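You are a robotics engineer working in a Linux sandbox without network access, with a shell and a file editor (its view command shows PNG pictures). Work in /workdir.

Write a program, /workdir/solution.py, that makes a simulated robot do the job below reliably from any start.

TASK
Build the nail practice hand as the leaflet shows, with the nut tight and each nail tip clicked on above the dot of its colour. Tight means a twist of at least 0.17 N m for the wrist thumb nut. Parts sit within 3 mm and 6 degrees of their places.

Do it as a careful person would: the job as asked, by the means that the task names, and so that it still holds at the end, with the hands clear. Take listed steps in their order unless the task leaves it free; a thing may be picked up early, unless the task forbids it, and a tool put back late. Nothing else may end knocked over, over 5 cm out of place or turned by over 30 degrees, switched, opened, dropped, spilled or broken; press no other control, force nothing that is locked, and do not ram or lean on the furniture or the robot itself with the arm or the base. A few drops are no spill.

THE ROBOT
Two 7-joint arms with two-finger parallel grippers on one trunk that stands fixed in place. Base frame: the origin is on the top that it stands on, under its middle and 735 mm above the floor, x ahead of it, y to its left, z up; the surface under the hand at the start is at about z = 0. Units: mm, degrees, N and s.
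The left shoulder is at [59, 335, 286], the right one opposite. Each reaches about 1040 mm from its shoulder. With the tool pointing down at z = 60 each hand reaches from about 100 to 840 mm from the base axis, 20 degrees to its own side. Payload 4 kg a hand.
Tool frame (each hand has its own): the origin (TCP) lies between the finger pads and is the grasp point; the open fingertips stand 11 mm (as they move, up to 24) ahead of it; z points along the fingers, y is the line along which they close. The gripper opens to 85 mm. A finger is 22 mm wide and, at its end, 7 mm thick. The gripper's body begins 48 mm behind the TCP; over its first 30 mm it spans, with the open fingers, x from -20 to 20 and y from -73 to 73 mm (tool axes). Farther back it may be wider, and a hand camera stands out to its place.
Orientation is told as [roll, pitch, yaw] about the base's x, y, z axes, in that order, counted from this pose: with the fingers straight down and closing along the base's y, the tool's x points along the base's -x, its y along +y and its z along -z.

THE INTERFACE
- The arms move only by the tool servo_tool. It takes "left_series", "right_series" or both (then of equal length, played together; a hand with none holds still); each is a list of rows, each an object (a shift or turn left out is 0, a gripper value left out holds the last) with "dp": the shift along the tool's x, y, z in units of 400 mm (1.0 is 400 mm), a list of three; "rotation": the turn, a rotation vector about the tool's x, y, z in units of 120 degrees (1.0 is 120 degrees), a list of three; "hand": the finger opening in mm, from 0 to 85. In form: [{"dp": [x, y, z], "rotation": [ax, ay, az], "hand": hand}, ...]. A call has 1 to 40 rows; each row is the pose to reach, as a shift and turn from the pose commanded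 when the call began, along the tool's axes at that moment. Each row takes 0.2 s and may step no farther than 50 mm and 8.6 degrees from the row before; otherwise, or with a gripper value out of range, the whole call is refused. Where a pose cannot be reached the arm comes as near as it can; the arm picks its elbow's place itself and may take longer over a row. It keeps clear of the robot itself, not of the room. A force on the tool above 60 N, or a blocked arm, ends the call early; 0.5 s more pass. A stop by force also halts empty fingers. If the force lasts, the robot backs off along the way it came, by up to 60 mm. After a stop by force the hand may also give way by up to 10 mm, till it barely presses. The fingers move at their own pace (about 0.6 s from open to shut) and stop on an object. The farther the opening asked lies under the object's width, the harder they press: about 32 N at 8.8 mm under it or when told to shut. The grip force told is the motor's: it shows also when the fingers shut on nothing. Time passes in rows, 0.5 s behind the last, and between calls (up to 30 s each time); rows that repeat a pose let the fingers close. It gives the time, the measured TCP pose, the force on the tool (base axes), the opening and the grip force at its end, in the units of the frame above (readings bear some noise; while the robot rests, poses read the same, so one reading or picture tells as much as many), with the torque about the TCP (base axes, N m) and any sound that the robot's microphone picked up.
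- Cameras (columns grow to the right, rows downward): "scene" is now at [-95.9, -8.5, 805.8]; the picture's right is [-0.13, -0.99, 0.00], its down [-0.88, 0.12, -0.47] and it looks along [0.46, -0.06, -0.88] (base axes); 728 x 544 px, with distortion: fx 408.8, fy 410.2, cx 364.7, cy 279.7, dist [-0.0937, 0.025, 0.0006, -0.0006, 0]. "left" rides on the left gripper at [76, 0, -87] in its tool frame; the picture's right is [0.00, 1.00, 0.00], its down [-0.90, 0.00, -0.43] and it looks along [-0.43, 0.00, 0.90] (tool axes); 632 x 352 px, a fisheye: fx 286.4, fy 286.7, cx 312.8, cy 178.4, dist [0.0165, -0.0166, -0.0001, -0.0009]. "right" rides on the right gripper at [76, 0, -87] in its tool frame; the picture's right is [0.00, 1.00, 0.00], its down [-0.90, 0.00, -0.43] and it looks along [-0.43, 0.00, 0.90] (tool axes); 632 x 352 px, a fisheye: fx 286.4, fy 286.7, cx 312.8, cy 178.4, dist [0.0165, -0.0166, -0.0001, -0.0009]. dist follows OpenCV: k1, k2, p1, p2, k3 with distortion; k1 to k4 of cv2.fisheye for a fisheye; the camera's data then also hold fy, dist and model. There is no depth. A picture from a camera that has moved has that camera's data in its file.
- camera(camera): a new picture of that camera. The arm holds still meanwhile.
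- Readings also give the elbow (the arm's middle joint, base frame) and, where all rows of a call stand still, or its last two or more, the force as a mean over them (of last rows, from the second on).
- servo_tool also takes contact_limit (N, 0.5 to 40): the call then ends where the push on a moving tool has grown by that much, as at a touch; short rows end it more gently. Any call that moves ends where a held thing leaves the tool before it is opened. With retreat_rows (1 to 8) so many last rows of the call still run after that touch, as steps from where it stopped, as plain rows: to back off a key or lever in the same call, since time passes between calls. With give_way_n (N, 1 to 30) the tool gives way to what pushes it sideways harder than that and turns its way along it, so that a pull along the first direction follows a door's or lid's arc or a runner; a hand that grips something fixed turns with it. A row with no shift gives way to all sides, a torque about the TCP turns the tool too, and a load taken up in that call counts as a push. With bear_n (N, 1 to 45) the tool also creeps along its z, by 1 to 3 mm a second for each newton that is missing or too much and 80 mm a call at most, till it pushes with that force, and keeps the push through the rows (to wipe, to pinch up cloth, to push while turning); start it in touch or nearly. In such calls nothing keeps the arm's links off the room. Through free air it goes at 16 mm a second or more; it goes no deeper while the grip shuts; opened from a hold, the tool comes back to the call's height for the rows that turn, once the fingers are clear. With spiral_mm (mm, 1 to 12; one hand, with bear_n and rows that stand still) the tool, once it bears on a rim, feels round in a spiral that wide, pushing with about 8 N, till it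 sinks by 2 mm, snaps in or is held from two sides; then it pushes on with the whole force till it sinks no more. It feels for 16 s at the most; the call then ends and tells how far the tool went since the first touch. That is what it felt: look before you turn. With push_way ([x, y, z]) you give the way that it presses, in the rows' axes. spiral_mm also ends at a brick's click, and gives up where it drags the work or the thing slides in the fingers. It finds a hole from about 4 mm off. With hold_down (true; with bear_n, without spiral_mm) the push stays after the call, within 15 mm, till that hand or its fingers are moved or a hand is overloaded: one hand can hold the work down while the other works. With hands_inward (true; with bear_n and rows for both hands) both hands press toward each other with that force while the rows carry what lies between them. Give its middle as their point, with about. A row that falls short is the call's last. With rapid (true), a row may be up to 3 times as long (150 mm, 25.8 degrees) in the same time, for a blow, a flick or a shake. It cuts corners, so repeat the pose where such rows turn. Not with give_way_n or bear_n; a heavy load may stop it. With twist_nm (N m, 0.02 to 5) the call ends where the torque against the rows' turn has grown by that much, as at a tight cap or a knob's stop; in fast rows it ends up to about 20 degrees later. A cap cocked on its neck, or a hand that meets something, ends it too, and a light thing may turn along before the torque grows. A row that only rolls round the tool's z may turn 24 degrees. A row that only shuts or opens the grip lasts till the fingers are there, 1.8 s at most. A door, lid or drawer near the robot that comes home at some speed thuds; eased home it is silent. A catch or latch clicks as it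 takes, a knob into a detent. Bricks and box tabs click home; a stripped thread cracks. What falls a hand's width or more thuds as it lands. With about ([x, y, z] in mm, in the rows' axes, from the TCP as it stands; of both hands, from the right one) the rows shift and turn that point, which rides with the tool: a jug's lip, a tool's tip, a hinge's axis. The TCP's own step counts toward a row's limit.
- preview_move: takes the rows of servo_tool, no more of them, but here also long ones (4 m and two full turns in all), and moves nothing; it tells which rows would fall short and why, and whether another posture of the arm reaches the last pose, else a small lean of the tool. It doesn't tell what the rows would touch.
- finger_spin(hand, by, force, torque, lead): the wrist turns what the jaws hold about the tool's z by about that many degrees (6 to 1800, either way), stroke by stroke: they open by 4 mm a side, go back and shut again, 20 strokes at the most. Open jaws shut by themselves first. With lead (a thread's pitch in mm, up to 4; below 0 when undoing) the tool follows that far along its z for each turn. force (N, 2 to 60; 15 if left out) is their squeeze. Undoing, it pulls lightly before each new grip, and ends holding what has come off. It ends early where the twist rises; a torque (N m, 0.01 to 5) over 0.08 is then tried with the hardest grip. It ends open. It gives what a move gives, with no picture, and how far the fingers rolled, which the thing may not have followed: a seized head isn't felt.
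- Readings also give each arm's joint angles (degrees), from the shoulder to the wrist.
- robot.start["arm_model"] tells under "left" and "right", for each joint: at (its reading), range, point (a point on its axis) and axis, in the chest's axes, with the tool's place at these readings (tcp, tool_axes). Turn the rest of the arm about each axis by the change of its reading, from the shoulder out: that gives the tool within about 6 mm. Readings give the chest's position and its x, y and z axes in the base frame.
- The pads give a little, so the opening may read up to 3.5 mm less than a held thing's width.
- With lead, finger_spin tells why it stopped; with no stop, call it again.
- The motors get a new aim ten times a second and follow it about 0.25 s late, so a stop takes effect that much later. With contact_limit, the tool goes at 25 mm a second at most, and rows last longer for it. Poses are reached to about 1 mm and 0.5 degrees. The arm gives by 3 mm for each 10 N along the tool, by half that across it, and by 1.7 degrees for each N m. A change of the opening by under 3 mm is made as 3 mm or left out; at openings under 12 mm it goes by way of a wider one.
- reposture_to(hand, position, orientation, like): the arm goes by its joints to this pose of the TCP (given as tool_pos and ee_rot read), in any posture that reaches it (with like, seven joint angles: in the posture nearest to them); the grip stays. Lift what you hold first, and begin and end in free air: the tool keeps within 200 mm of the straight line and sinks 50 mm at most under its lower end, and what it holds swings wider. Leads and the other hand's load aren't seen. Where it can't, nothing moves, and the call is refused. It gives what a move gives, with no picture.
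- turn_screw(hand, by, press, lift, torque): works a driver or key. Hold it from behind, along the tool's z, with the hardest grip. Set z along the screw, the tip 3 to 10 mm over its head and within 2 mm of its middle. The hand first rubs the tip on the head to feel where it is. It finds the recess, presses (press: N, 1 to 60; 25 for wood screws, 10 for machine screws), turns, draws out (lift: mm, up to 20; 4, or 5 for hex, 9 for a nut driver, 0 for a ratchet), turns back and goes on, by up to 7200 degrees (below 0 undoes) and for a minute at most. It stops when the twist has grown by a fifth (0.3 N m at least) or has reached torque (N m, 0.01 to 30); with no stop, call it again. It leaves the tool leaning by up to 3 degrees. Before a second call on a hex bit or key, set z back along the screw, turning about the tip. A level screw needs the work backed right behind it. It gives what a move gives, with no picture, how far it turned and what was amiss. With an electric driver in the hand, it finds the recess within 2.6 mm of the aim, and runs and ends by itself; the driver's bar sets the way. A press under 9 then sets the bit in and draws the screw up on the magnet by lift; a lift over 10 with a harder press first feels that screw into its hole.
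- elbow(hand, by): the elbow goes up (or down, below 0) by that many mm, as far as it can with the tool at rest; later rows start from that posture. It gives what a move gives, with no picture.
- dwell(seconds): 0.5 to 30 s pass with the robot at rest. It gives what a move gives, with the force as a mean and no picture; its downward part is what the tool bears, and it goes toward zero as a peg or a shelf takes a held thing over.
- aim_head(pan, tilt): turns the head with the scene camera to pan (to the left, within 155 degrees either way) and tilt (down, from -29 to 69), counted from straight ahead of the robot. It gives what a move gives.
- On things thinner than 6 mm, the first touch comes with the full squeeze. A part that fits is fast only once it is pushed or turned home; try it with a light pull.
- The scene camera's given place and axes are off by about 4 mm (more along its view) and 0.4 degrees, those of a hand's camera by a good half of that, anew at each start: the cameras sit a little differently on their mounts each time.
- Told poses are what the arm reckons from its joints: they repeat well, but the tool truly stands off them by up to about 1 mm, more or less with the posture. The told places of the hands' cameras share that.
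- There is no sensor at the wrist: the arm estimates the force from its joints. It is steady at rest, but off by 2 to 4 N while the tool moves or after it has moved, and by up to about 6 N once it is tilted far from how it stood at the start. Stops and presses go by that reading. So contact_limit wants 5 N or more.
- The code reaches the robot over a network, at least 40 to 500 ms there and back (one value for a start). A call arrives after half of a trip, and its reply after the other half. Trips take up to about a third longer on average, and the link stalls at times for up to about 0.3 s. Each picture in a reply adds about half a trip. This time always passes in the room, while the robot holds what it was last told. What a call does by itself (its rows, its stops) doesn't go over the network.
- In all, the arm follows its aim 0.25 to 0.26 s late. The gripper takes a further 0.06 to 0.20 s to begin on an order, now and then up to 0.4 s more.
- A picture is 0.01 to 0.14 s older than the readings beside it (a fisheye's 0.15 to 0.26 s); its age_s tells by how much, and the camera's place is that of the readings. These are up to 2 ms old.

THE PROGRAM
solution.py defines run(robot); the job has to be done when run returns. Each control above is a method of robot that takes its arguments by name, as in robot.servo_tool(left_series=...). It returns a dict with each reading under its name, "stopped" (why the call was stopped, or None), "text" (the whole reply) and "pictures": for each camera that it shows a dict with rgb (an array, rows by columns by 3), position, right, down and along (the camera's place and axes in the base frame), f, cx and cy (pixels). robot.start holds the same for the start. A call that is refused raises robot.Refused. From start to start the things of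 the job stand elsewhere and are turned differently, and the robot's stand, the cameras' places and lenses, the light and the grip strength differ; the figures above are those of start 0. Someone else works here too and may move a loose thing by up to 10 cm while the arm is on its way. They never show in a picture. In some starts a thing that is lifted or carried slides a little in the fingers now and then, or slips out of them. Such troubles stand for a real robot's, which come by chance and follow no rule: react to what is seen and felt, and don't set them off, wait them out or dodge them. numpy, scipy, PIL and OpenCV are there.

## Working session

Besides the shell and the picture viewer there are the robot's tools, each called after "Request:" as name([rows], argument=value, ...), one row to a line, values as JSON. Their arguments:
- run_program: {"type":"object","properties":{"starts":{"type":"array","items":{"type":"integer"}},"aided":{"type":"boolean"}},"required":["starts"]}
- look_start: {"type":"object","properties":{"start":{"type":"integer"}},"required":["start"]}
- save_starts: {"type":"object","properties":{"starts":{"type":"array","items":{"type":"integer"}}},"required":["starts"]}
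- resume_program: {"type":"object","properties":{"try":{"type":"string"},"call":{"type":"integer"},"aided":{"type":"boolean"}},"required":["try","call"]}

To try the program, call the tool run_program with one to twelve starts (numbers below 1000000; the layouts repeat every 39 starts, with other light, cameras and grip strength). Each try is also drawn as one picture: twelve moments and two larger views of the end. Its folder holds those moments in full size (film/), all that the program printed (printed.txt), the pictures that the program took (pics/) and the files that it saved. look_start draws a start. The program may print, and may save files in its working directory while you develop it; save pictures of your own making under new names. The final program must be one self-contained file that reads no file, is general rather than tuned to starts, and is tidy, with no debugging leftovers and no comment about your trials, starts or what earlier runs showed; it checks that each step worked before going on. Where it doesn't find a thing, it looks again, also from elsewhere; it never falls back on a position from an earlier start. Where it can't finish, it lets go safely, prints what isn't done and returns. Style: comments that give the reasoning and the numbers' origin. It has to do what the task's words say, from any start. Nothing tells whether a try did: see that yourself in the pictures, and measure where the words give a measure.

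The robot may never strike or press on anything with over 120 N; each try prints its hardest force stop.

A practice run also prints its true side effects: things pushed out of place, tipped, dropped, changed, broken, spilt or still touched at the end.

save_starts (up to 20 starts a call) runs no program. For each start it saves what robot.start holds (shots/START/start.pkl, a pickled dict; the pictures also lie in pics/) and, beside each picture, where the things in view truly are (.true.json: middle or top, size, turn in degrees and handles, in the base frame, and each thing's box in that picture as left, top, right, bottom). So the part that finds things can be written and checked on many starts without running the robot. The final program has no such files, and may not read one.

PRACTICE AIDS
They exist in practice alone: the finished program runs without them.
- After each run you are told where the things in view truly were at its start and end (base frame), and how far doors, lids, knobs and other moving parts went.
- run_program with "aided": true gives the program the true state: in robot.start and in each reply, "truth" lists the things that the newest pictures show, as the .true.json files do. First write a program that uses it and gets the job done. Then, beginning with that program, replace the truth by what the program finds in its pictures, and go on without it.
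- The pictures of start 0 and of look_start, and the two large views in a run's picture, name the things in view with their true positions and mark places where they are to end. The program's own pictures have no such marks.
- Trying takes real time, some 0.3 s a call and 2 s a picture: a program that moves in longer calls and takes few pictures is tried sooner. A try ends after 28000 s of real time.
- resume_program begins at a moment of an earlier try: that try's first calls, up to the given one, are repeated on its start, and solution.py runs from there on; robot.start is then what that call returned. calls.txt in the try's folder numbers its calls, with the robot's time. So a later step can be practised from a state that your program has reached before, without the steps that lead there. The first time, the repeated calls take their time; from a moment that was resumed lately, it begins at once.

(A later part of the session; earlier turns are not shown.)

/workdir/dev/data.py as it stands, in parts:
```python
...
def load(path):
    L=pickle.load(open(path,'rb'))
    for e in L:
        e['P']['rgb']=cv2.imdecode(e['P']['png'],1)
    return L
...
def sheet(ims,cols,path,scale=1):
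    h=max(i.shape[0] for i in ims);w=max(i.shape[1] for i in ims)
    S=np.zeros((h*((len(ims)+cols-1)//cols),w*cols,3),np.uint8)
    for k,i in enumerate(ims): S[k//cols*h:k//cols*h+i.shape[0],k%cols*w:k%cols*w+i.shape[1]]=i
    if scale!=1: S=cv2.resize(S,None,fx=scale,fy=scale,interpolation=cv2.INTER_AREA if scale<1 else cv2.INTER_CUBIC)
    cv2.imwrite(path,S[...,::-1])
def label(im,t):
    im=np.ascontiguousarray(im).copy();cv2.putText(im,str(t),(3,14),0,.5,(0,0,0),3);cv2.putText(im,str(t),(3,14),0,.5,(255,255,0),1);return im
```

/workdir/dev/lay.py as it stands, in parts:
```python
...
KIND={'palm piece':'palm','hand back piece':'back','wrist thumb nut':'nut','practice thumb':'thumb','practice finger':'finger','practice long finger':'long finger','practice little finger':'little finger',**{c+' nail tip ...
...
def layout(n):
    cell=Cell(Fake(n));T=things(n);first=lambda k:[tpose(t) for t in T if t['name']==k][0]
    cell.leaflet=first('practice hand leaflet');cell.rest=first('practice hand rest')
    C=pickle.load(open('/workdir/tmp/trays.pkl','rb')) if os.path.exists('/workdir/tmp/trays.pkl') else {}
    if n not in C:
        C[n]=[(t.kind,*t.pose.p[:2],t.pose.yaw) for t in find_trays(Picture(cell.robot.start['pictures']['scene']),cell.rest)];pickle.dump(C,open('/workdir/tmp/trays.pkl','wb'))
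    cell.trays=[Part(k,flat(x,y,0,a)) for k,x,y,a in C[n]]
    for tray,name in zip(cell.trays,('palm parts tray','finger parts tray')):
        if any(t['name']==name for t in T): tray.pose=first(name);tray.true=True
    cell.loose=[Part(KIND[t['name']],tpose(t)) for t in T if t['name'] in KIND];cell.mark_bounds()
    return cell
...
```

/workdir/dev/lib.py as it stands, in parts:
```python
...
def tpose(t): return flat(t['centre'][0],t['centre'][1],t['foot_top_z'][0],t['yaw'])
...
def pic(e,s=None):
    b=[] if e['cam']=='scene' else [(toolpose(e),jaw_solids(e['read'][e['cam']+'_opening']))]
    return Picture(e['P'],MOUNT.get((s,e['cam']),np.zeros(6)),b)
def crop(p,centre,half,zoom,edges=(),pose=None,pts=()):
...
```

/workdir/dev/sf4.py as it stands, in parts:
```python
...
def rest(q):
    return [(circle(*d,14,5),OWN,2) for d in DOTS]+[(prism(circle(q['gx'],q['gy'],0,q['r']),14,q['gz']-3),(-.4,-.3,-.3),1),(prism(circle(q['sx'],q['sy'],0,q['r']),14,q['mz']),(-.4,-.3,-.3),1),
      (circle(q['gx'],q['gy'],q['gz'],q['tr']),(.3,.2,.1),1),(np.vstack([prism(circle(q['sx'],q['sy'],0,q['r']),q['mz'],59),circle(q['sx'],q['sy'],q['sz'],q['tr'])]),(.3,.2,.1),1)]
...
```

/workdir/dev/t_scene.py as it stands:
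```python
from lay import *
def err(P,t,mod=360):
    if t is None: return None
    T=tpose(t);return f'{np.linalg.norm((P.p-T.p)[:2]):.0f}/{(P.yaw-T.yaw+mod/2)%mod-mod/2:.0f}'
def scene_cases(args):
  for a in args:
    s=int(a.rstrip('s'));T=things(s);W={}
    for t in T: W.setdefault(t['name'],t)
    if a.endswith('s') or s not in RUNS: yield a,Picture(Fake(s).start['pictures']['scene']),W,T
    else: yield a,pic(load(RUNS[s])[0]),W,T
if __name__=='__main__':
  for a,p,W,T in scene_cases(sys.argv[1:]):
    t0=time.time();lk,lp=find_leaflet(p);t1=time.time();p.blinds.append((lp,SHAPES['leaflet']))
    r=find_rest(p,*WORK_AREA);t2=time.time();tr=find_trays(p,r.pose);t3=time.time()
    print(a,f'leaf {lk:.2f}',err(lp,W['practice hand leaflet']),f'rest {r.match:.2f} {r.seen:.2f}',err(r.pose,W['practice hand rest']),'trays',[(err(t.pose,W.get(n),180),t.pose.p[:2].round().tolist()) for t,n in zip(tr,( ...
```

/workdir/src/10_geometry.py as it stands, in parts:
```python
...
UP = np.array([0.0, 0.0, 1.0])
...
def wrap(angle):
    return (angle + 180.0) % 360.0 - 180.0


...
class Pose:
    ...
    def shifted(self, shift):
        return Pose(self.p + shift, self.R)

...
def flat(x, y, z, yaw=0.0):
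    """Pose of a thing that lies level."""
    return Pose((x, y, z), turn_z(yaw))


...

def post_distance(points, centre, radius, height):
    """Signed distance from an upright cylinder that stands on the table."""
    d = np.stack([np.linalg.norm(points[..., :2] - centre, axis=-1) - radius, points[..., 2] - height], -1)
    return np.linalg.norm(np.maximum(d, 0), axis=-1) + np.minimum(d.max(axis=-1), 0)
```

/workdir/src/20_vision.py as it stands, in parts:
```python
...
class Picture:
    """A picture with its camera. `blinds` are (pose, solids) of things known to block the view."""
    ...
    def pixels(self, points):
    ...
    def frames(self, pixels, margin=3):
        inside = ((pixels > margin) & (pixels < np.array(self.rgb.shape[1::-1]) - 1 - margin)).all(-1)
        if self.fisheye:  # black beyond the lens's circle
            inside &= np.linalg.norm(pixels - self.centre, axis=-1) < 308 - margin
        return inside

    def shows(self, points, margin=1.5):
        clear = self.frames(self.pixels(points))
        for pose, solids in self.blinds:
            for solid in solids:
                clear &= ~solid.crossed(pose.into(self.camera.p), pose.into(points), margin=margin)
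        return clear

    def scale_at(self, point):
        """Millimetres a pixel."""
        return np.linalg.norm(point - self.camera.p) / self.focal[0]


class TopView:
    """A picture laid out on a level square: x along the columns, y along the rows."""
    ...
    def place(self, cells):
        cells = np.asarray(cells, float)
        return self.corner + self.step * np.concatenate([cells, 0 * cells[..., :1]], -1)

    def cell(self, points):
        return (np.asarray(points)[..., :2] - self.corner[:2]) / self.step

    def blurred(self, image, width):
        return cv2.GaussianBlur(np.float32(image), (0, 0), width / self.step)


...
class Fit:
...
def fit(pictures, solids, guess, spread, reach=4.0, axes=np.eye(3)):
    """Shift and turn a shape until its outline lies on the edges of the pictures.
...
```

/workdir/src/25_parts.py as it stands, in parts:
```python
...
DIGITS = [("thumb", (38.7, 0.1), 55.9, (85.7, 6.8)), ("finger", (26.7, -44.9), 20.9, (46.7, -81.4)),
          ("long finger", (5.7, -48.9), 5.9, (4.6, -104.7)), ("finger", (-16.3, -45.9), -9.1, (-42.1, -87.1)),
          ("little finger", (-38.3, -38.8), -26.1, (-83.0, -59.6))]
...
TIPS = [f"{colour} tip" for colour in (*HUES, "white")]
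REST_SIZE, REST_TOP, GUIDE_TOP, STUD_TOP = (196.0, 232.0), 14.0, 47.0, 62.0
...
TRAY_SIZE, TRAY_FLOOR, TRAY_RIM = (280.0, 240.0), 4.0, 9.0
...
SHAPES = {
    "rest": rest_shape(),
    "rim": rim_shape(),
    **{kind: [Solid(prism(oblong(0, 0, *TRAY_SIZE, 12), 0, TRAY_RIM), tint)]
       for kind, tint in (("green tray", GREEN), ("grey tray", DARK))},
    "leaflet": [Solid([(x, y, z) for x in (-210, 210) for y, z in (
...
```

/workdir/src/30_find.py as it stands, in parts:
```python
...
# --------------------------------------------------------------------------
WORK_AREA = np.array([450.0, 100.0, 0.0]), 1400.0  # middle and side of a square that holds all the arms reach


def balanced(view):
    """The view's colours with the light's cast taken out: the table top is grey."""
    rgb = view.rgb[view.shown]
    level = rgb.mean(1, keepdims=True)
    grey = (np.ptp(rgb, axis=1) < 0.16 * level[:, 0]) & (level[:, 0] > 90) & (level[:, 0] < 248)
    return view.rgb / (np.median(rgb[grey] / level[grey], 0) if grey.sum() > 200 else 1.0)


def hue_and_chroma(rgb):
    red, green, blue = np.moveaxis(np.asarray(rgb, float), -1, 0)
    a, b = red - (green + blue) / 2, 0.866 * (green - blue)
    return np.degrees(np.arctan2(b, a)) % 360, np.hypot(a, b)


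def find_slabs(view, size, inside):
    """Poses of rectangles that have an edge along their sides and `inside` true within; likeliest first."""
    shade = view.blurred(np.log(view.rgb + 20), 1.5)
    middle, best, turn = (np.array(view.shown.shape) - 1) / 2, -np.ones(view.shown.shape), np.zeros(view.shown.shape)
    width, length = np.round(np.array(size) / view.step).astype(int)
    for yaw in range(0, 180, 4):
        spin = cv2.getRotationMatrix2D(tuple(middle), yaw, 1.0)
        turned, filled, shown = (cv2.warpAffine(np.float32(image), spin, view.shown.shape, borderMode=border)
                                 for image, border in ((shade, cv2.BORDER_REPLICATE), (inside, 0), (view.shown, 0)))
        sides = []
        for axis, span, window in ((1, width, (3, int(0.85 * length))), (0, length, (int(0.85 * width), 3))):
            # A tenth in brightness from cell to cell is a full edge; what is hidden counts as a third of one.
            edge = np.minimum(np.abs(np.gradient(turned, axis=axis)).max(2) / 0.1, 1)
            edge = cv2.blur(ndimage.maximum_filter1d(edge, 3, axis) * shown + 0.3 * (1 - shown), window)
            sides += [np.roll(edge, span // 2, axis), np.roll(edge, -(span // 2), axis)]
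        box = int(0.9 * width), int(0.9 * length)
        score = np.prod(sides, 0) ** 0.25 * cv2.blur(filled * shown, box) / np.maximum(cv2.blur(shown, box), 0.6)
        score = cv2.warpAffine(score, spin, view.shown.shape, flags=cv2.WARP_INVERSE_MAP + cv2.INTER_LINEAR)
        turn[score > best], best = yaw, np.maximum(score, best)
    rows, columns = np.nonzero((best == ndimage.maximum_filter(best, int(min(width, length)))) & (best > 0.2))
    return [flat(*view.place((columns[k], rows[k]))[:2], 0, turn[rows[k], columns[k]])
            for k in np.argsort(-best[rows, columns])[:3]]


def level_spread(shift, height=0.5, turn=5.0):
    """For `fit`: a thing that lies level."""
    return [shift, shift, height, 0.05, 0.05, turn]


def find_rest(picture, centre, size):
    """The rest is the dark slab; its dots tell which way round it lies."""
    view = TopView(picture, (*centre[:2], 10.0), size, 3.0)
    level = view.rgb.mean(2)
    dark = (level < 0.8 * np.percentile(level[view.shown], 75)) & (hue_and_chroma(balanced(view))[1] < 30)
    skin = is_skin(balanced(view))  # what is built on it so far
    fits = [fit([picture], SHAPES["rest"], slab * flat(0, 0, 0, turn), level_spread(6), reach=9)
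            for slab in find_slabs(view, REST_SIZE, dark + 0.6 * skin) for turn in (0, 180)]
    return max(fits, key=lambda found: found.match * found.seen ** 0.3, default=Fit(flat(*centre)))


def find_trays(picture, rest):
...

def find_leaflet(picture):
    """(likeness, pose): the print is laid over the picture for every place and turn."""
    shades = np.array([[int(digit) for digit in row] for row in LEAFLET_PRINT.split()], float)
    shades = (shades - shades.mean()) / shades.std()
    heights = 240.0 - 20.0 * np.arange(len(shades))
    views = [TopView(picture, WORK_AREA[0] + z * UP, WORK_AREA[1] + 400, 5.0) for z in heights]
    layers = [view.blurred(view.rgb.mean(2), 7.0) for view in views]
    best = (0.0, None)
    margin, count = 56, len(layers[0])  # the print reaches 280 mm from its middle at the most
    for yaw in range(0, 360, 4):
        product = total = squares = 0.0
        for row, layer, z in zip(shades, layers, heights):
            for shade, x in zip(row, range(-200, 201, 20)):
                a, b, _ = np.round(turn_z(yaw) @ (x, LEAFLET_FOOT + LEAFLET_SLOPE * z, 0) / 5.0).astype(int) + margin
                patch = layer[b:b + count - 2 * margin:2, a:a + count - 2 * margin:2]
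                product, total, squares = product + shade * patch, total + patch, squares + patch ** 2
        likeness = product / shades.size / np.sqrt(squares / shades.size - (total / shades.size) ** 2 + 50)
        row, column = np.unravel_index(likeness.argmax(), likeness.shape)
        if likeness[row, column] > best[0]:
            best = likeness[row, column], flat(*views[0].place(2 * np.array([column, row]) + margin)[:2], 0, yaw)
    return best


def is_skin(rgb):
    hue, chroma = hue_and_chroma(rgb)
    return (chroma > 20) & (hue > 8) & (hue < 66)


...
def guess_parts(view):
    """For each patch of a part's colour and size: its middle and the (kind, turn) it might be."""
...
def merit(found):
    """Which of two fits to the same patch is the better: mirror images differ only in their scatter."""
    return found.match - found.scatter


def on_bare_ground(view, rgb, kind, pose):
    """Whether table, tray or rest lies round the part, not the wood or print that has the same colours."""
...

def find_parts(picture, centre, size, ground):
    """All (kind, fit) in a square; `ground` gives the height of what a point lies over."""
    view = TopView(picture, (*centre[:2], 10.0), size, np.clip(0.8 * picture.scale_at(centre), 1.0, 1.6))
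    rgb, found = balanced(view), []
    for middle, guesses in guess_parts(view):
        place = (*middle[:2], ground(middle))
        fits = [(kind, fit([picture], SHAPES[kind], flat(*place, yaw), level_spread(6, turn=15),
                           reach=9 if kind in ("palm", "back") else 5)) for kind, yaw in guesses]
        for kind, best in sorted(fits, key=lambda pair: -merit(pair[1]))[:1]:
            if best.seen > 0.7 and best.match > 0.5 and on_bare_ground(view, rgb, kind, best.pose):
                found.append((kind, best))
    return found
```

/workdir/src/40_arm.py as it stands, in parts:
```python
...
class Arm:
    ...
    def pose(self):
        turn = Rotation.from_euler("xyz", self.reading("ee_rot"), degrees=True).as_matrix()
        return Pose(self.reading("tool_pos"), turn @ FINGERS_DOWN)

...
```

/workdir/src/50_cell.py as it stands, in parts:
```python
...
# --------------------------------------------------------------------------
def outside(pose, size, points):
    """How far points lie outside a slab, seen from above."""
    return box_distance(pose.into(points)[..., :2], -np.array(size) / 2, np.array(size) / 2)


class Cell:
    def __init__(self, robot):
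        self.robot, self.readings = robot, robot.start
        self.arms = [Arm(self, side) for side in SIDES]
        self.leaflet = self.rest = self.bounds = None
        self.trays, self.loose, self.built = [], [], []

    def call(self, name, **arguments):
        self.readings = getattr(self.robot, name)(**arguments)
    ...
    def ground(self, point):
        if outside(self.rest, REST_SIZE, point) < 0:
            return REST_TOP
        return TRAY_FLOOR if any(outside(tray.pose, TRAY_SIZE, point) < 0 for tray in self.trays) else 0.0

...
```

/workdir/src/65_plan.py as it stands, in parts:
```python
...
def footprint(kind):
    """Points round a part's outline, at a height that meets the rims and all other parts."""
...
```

View /workdir/tmp/a.png

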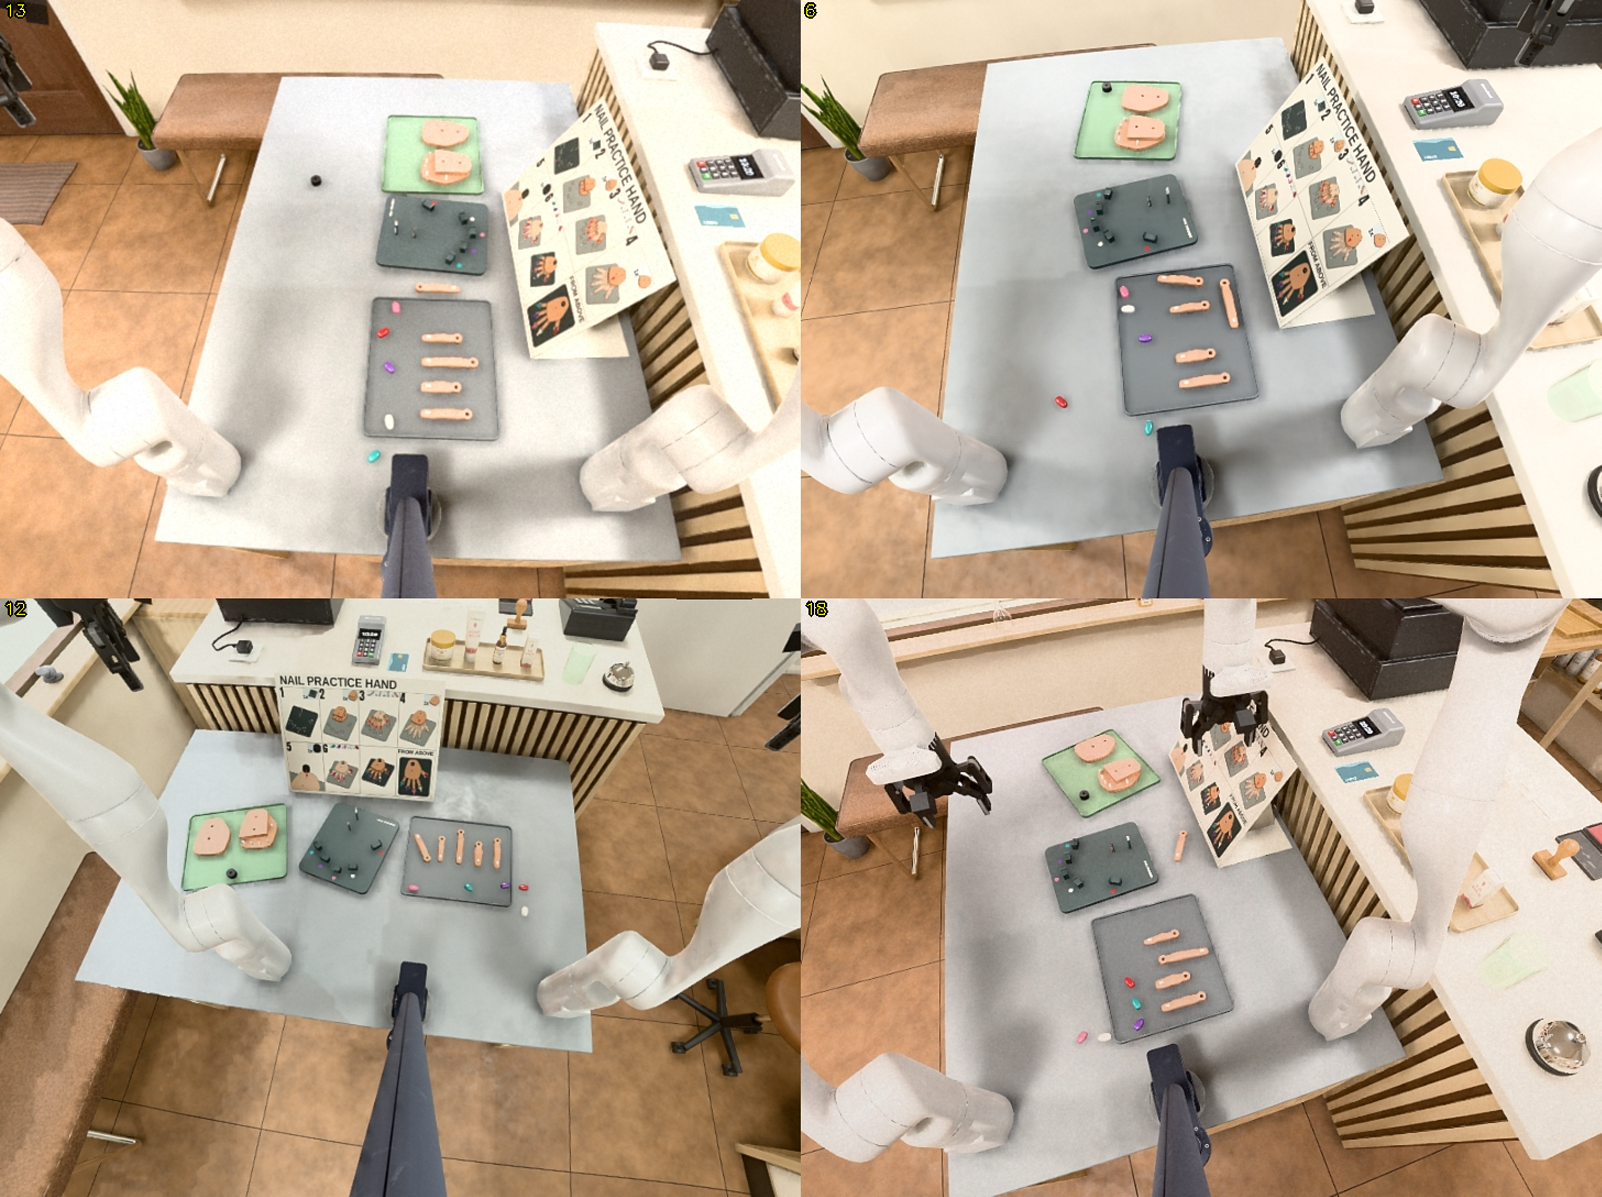

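```bash
cd /workdir && python3 - <<'E'
p='src/30_find.py';s=open(p).read()
a=s.index('def find_slabs(');b=s.index('def find_leaflet(')
s=s[:a]+'''def find_slabs(view, size, inside):
    """Poses of rectangles that have an edge along their sides and `inside` true within; likeliest first."""
    shade = view.blurred(np.log(view.rgb + 20), 1.5)
    middle, scores = (np.array(view.shown.shape) - 1) / 2, []
    width, length = np.round(np.array(size) / view.step).astype(int)
    for yaw in range(0, 180, 4):
        spin = cv2.getRotationMatrix2D(tuple(middle), yaw, 1.0)
        turned, filled, shown = (cv2.warpAffine(np.float32(image), spin, view.shown.shape, borderMode=border)
                                 for image, border in ((shade, cv2.BORDER_REPLICATE), (inside, 0), (view.shown, 0)))
        sides = []
        for axis, span, window in ((1, width, (3, int(0.85 * length))), (0, length, (int(0.85 * width), 3))):
            # A tenth in brightness from cell to cell is a full edge; what is hidden counts as a third of one.
            edge = np.minimum(np.abs(np.gradient(turned, axis=axis)).max(2) / 0.1, 1)
            edge = cv2.blur(ndimage.maximum_filter1d(edge, 3, axis) * shown + 0.3 * (1 - shown), window)
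            sides += [np.roll(edge, span // 2, axis), np.roll(edge, -(span // 2), axis)]
        box = int(0.9 * width), int(0.9 * length)
        score = np.prod(sides, 0) ** 0.25 * cv2.blur(filled * shown, box) / np.maximum(cv2.blur(shown, box), 0.6)
        scores.append(cv2.warpAffine(score, spin, view.shown.shape, flags=cv2.WARP_INVERSE_MAP + cv2.INTER_LINEAR))
    scores = np.nan_to_num(scores)
    peaks = np.argwhere((scores == ndimage.maximum_filter(scores, (9, 11, 11), mode="wrap")) & (scores > 0.2))
    return [flat(*view.place((column, row))[:2], 0, 4.0 * turn)
            for turn, row, column in peaks[np.argsort(-scores[tuple(peaks.T)])[:8]]]


def level_spread(shift, height=0.5, turn=5.0):
    """For `fit`: a thing that lies level."""
    return [shift, shift, height, 0.05, 0.05, turn]


def best_of(fits):
    return max(fits, key=lambda found: found.match * found.seen ** 0.3, default=Fit(flat(0, 0, 0)))


def fit_near(pictures, solids, guess):
    """Fit a slab whose place is known to 20 mm only, as from the scene camera."""
    rough = best_of(fit(pictures, solids, guess.shifted((x, y, 0)), level_spread(8, turn=2), reach=8)
                    for x in (0, -12, 12) for y in (0, -12, 12))
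    return fit(pictures, solids, flat(*rough.pose.p[:2], 0, rough.pose.yaw), level_spread(4, 1.0, 2), reach=4)


def find_rest(picture, solids):
    """The rest is the dark slab; its dots, and what is built on it, tell which way round it lies."""
    view = TopView(picture, WORK_AREA[0] + 10 * UP, WORK_AREA[1], 3.0)
    level, rgb = view.rgb.mean(2), balanced(view)
    dark = (level < 0.8 * np.percentile(level[view.shown], 75)) & (hue_and_chroma(rgb)[1] < 30)
    return best_of(fit([picture], solids, slab * flat(0, 0, 0, turn), level_spread(6), reach=9)
                   for slab in find_slabs(view, REST_SIZE, dark + 0.8 * is_skin(rgb)) for turn in (0, 180))


def find_trays(picture, rest):
    """Fits of the green and the grey tray, for their floors and rims matter to the jaws."""
    view = TopView(picture, WORK_AREA[0] + 6 * UP, WORK_AREA[1], 3.0)
    level, (hue, chroma) = view.rgb.mean(2), hue_and_chroma(balanced(view))
    free = outside(rest, REST_SIZE, view.place(np.indices(hue.shape).T)) > 0
    insides = {"green tray": (chroma > 12) & (hue > 70) & (hue < 160),
               "grey tray": (chroma < 12) & (level > 60) & (level < 200) & free}
    return {kind: best_of(fit([picture], SHAPES[kind], slab, level_spread(5), reach=8)
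                          for slab in find_slabs(view, TRAY_SIZE, inside)[:3]) for kind, inside in insides.items()}


'''+s[b:]
open(p,'w').write(s)
p='src/50_cell.py';s=open(p).read()
a=s.index('def outside(');b=s.index('class Cell')
f=s[a:b];s=s[:a]+s[b:];open(p,'w').write(s)
p='src/10_geometry.py';s=open(p).read()
s=s.replace('def post_distance(',f+'def post_distance(');open(p,'w').write(s)
p='dev/t_scene.py';s=open(p).read()
s=s.replace("p.blinds.append((lp,SHAPES['leaflet']))","p.blinds.append((lp if lk>.8 else tpose(W['practice hand leaflet']),SHAPES['leaflet']))").replace("find_rest(p,*WORK_AREA)","find_rest(p,SHAPES['rest'])").replace("t.pose.p[:2].round().tolist()) for t,n in zip(tr,","round(float(t.match),2),round(t.seen,2)) for t,n in zip(tr.values(),")
open(p,'w').write(s)
p='dev/lay.py';s=open(p).read()
s=s.replace("C[n]=[(t.kind,*t.pose.p[:2],t.pose.yaw) for t in find_trays(Picture(cell.robot.start['pictures']['scene']),cell.rest)]","C[n]=[(k,*t.pose.p[:2],t.pose.yaw) for k,t in find_trays(Picture(cell.robot.start['pictures']['scene']),cell.rest).items()]")
open(p,'w').write(s)
E
export OMP_NUM_THREADS=1 OPENBLAS_NUM_THREADS=1; (timeout 570 python3 dev/t_scene.py $(seq 0 12) > tmp/p1.txt 2>&1 &  timeout 570 python3 dev/t_scene.py $(seq 13 25) > tmp/p2.txt 2>&1; wait); cat tmp/p1.txt tmp/p2.txt | cut -c1-150
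```

```text
0 leaf 0.91 12/2 rest 0.94 1.00 10/-0 trays [('19/0', 0.93, 1.0), ('5/0', 0.77, 1.0)] [1.4 2.6 4. ]
1 leaf 0.92 8/-1 rest 0.98 1.00 4/-0 trays [('9/-0', 0.92, 1.0), ('2/-0', 0.98, 1.0)] [1.3 2.5 3.9]
2 leaf 0.93 7/2 rest 0.94 1.00 7/0 trays [('8/-0', 0.95, 1.0), ('8/0', 0.9, 1.0)] [1.4 2.4 3.4]
3 leaf 0.95 10/1 rest 0.96 1.00 8/0 trays [('10/-0', 0.95, 1.0), ('6/-0', 0.94, 1.0)] [1.3 2.4 3.6]
4 leaf 0.95 2/-1 rest 0.99 1.00 6/-0 trays [('6/-0', 0.73, 1.0), ('11/-0', 0.93, 1.0)] [1.4 2.3 3.6]
5 leaf 0.93 6/-1 rest 0.99 1.00 6/0 trays [('8/-0', 0.95, 1.0), ('8/-0', 0.97, 1.0)] [1.4 2.4 3.6]
6 leaf 0.92 11/3 rest 0.91 1.00 15/-0 trays [('18/-1', 0.91, 1.0), ('11/0', 0.85, 1.0)] [1.3 2.4 3.7]
7 leaf 0.93 6/-1 rest 0.99 1.00 4/0 trays [('6/0', 0.93, 1.0), ('5/0', 0.97, 1.0)] [1.3 2.3 3.7]
8 leaf 0.93 9/-1 rest 0.98 1.00 4/-0 trays [('6/-1', 0.95, 1.0), ('4/-0', 0.98, 1.0)] [1.3 2.2 3.7]
9 leaf 0.93 5/-1 rest 0.99 1.00 2/0 trays [('3/0', 0.69, 1.0), ('1/0', 0.97, 1.0)] [1.3 2.4 3.5]
10 leaf 0.94 13/-1 rest 0.99 1.00 8/0 trays [('9/0', 0.91, 1.0), ('8/-0', 0.94, 1.0)] [1.3 2.2 3.6]
11 leaf 0.92 8/1 rest 0.99 1.00 4/0 trays [('4/-0', 0.9, 1.0), ('3/0', 0.9, 1.0)] [1.4 2.2 3.3]
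12 leaf 0.93 15/0 rest 0.95 1.00 8/-1 trays [('6/-0', 0.91, 1.0), ('11/-0', 0.98, 1.0)] [1.2 2.2 3.4]
13 leaf 0.95 16/1 rest 0.91 1.00 12/1 trays [('17/1', 0.9, 1.0), ('6/1', 0.89, 1.0)] [1.4 2.6 3.9]
14 leaf 0.63 14/-1 rest 0.98 1.00 3/0 trays [(None, 0.63, 1.0), (None, 0.94, 1.0)] [1.4 2.5 3.8]
15 leaf 0.56 222/152 rest 0.95 1.00 5/0 trays [(None, 0.92, 1.0), (None, 0.92, 1.0)] [1.4 2.3 3.5]
16 leaf 0.54 288/-80 rest 0.51 1.00 709/-100 trays [(None, 0.98, 1.0), ('3/0', 0.93, 1.0)] [1.4 2.3 3.5]
17 leaf 0.57 432/-24 rest 0.95 1.00 15/-1 trays [(None, 0.79, 1.0), ('11/-0', 0.93, 1.0)] [1.4 2.3 3.5]
18 leaf 0.57 448/59 rest 0.96 1.00 8/1 trays [(None, 0.87, 1.0), (None, 0.92, 1.0)] [1.3 2.3 3.6]
19 leaf 0.59 256/-70 rest 0.90 1.00 5/-0 trays [(None, 0.79, 1.0), ('10/-0', 0.97, 1.0)] [1.3 2.3 3.7]
20 leaf 0.69 3/6 rest 0.45 1.00 659/170 trays [(None, 0.95, 1.0), ('2/-0', 0.95, 1.0)] [1.4 2.3 3.6]
21 leaf 0.63 13/-2 rest 0.93 1.00 15/0 trays [(None, 0.93, 1.0), ('12/0', 0.98, 1.0)] [1.4 2.3 3.5]
22 leaf 0.55 1/-1 rest 0.99 1.00 4/-0 trays [(None, 0.93, 1.0), ('4/-1', 0.97, 1.0)] [1.4 2.3 3.6]
23 leaf 0.66 17/0 rest 0.97 1.00 10/0 trays [(None, 0.66, 1.0), ('11/0', 0.78, 1.0)] [1.3 2.2 3.4]
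24 leaf 0.55 358/-21 rest 0.97 1.00 7/1 trays [(None, 0.94, 1.0), ('6/0', 0.86, 1.0)] [1.4 2.5 3.3]
25 leaf 0.66 10/-1 rest 0.94 1.00 3/-1 trays [(None, 0.91, 1.0), ('3/-0', 0.96, 1.0)] [1.3 2.1 3.4]
```

```bash
cd /workdir && cat > dev/t_hand.py <<'E'
from lay import *
KIND.update({'practice finger0':'finger','practice finger1':'finger'})
def cases(starts):
  for s in starts:
    L=load(RUNS[s]);cell=layout(s)
    for i,e in enumerate(L):
        if e['cam']=='scene': continue
        p=pic(e,s)
        if p.camera.p[2]<175 and e['tag'] not in('survey','rest'): continue
        W=e['world'];cell.rest=tpose(W['practice hand rest'])
        p.blinds.append((cell.leaflet,SHAPES['leaflet']))
        yield s,i,e,p,cell,{n:t for n,t in W.items() if n in KIND}
def compare(found,W,vis):
    out=[];left=list(found);ok=0
    for n,t in W.items():
        T=tpose(t);m=[f for f in left if np.linalg.norm((f[1].pose.p-T.p)[:2])<15]
        if not m:
            if vis(KIND[n],T): out.append((f'MISS {KIND[n]}',T.p))
            continue
        k,f=m[0];left.remove(m[0])
        if k!=KIND[n]: out.append((f'{KIND[n]} AS {k} {f.match:.2f}',T.p))
        elif k!='nut' and abs(wrap(f.pose.yaw-T.yaw))>15 and not(k in TIPS and abs(wrap(f.pose.yaw-T.yaw))>165): out.append((f'{k} yaw {wrap(f.pose.yaw-T.yaw):.0f} {f.match:.2f}',T.p))
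        else: ok+=1
    return ok,out+[(f'FALSE {k} {f.match:.2f}',f.pose.p) for k,f in left]
if __name__=='__main__':
  ims=[];tot=0
  for s,i,e,p,cell,W in cases(map(int,sys.argv[2:])):
    t0=time.time();F=find_parts(p,cell.ground,cell.rest)
    ok,bad=compare(F,W,lambda k,T:in_good_view(p,T.out(footprint(k))));tot+=ok
    for b,q in bad: ims.append(label(crop(p,q,60,200),f'{s}.{i} {b}'))
    if bad: print(s,i,e['tag'],ok,[f'{b} {p.scale_at(q):.1f}' for b,q in bad],f'{time.time()-t0:.0f}s',flush=True)
  print('ok',tot,'bad',len(ims))
  if ims: sheet(ims[:48],8,sys.argv[1])
E
python3 - <<'E'
p='/workdir/src/30_find.py';s=open(p).read()
a=s.index('def find_parts(')
s=s[:a]+'''def in_good_view(picture, points):
    """Whether a hand camera's picture shows all the points well enough to find a part there."""
    rays = points - picture.camera.p
    distances = np.linalg.norm(rays, axis=1)
    return bool((picture.shows(points, margin=6) & picture.frames(picture.pixels(points), margin=12)
                 & (distances < VIEW_RANGE) & (-rays[:, 2] > 0.5 * distances)).all())


def find_parts(picture, ground, rest):
    """All (kind, fit) in a hand camera's picture; `ground` gives the height of what a point lies over."""
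    view = TopView(picture, (*picture.camera.p[:2], 10.0), 2 * VIEW_RANGE, 1.0)
    rgb, found = balanced(view), []
    dots = rest.out([(*dot, REST_TOP) for *_, dot in DIGITS])
    for middle, guesses in guess_parts(view):
        place = np.array([*middle[:2], ground(middle)])
        if np.linalg.norm(dots - place, axis=1).min() < 7 or not in_good_view(picture, place[None]):
            continue
        fits = [(kind, fit([picture], SHAPES[kind], flat(*place, yaw), level_spread(6, turn=15),
                           reach=9 if kind in ("palm", "back") else 5)) for kind, yaw in guesses]
        for kind, best in sorted(fits, key=lambda pair: -merit(pair[1]))[:1]:
            if best.seen > 0.7 and best.match > 0.5 and on_bare_ground(view, rgb, kind, best.pose):
                found.append((kind, best))
    return found
'''
s=s.replace("# middle and side of a square that holds all the arms reach\n","# middle and side of a square that holds all the arms reach\nVIEW_RANGE = 400.0  # from here a hand camera shows a nail tip 10 pixels wide\n")
open(p,'w').write(s)
E
export OMP_NUM_THREADS=1 OPENBLAS_NUM_THREADS=1; (timeout 570 python3 dev/t_hand.py tmp/a.png 0 1 2 3 4 5 6 > tmp/p1.txt 2>&1 &  timeout 570 python3 dev/t_hand.py tmp/b.png 7 8 9 10 11 12 13 > tmp/p2.txt 2>&1; wait); cat tmp/p1.txt tmp/p2.txt | cut -c1-200
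```

```text
0 1 rest 3 ['finger AS little finger 0.59 1.1', 'MISS white tip 1.0'] 1s
0 6 rest 0 ['finger AS thumb 0.66 1.1', 'MISS white tip 1.0'] 1s
0 7 rest 5 ['MISS white tip 1.0'] 1s
1 1 rest 0 ['FALSE white tip 0.68 0.8'] 1s
1 2 rest 2 ['FALSE white tip 0.58 1.0', 'FALSE white tip 0.51 1.0'] 1s
1 3 survey 2 ['MISS nut 1.0'] 1s
1 8 rest 0 ['FALSE white tip 0.53 1.0'] 0s
2 1 rest 2 ['MISS palm 1.2', 'MISS long finger 1.3', 'pink tip AS red tip 0.99 1.2', 'FALSE white tip 0.52 1.0'] 1s
2 6 rest 0 ['FALSE white tip 0.51 1.0'] 1s
2 7 rest 3 ['MISS long finger 1.3', 'MISS nut 1.2', 'FALSE white tip 0.64 1.0'] 1s
3 1 rest 5 ['MISS red tip 1.3', 'FALSE white tip 0.52 1.0'] 1s
3 6 rest 2 ['FALSE white tip 0.52 1.0'] 1s
3 7 rest 7 ['FALSE white tip 0.60 1.0'] 1s
4 1 rest 3 ['FALSE white tip 0.51 1.0'] 1s
4 2 rest 1 ['FALSE white tip 0.52 1.0'] 1s
4 3 survey 2 ['FALSE white tip 0.57 1.2'] 1s
6 1 rest 3 ['MISS palm 1.2', 'finger AS little finger 0.56 1.1'] 1s
6 3 survey 2 ['MISS nut 1.0', 'FALSE white tip 0.51 1.1'] 1s
6 5 hand back piece 1 ['MISS nut 0.8'] 1s
6 7 rest 2 ['FALSE white tip 0.53 1.0'] 1s
6 9 survey 8 ['FALSE white tip 0.55 1.2'] 1s
ok 142 bad 32
7 7 rest 1 ['MISS white tip 1.1'] 1s
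7 9 survey 7 ['FALSE white tip 0.64 1.0'] 1s
8 1 rest 1 ['FALSE white tip 0.51 1.0', 'FALSE white tip 0.60 1.2'] 1s
8 2 rest 1 ['FALSE white tip 0.51 1.0', 'FALSE white tip 0.61 0.8'] 1s
8 8 rest 0 ['MISS palm 1.2', 'FALSE white tip 0.51 1.0'] 0s
8 9 survey 6 ['long finger AS little finger 0.71 1.0'] 1s
9 3 survey 1 ['FALSE white tip 0.61 1.2'] 1s
9 8 rest 4 ['MISS red tip 1.2', 'FALSE white tip 0.54 1.0'] 1s
10 1 rest 2 ['FALSE white tip 0.52 0.9'] 1s
10 2 rest 1 ['FALSE white tip 0.54 1.0'] 1s
10 7 wrist thumb nut 1 ['FALSE nut 0.51 1.2'] 1s
10 8 rest 1 ['MISS red tip 1.4', 'MISS white tip 1.3', 'MISS nut 1.1', 'FALSE white tip 0.57 1.3'] 1s
10 9 rest 0 ['MISS palm 1.2'] 1s
10 10 survey 3 ['MISS thumb 0.9', 'MISS finger 1.0', 'MISS little finger 0.9', 'MISS white tip 0.9', 'FALSE white tip 0.90 1.0'] 1s
11 1 rest 1 ['FALSE white tip 0.56 1.0'] 1s
11 2 rest 1 ['FALSE white tip 0.55 1.0'] 1s
11 3 survey 2 ['FALSE white tip 0.56 1.1'] 1s
11 6 rest 2 ['MISS red tip 1.3', 'MISS nut 1.0'] 1s
11 7 rest 0 ['FALSE white tip 0.54 1.0'] 1s
12 1 rest 0 ['FALSE white tip 0.54 1.0', 'FALSE white tip 0.63 0.8'] 1s
12 2 rest 2 ['FALSE white tip 0.50 1.1', 'FALSE white tip 0.51 1.0'] 1s
12 7 rest 4 ['MISS palm 1.2', 'FALSE white tip 0.51 1.0', 'FALSE white tip 0.61 0.8'] 1s
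12 8 rest 0 ['FALSE white tip 0.54 1.0', 'FALSE white tip 0.58 0.8'] 1s
13 6 rest 0 ['FALSE white tip 0.58 1.0'] 1s
13 7 rest 0 ['FALSE white tip 0.54 1.0'] 1s
ok 100 bad 42
```

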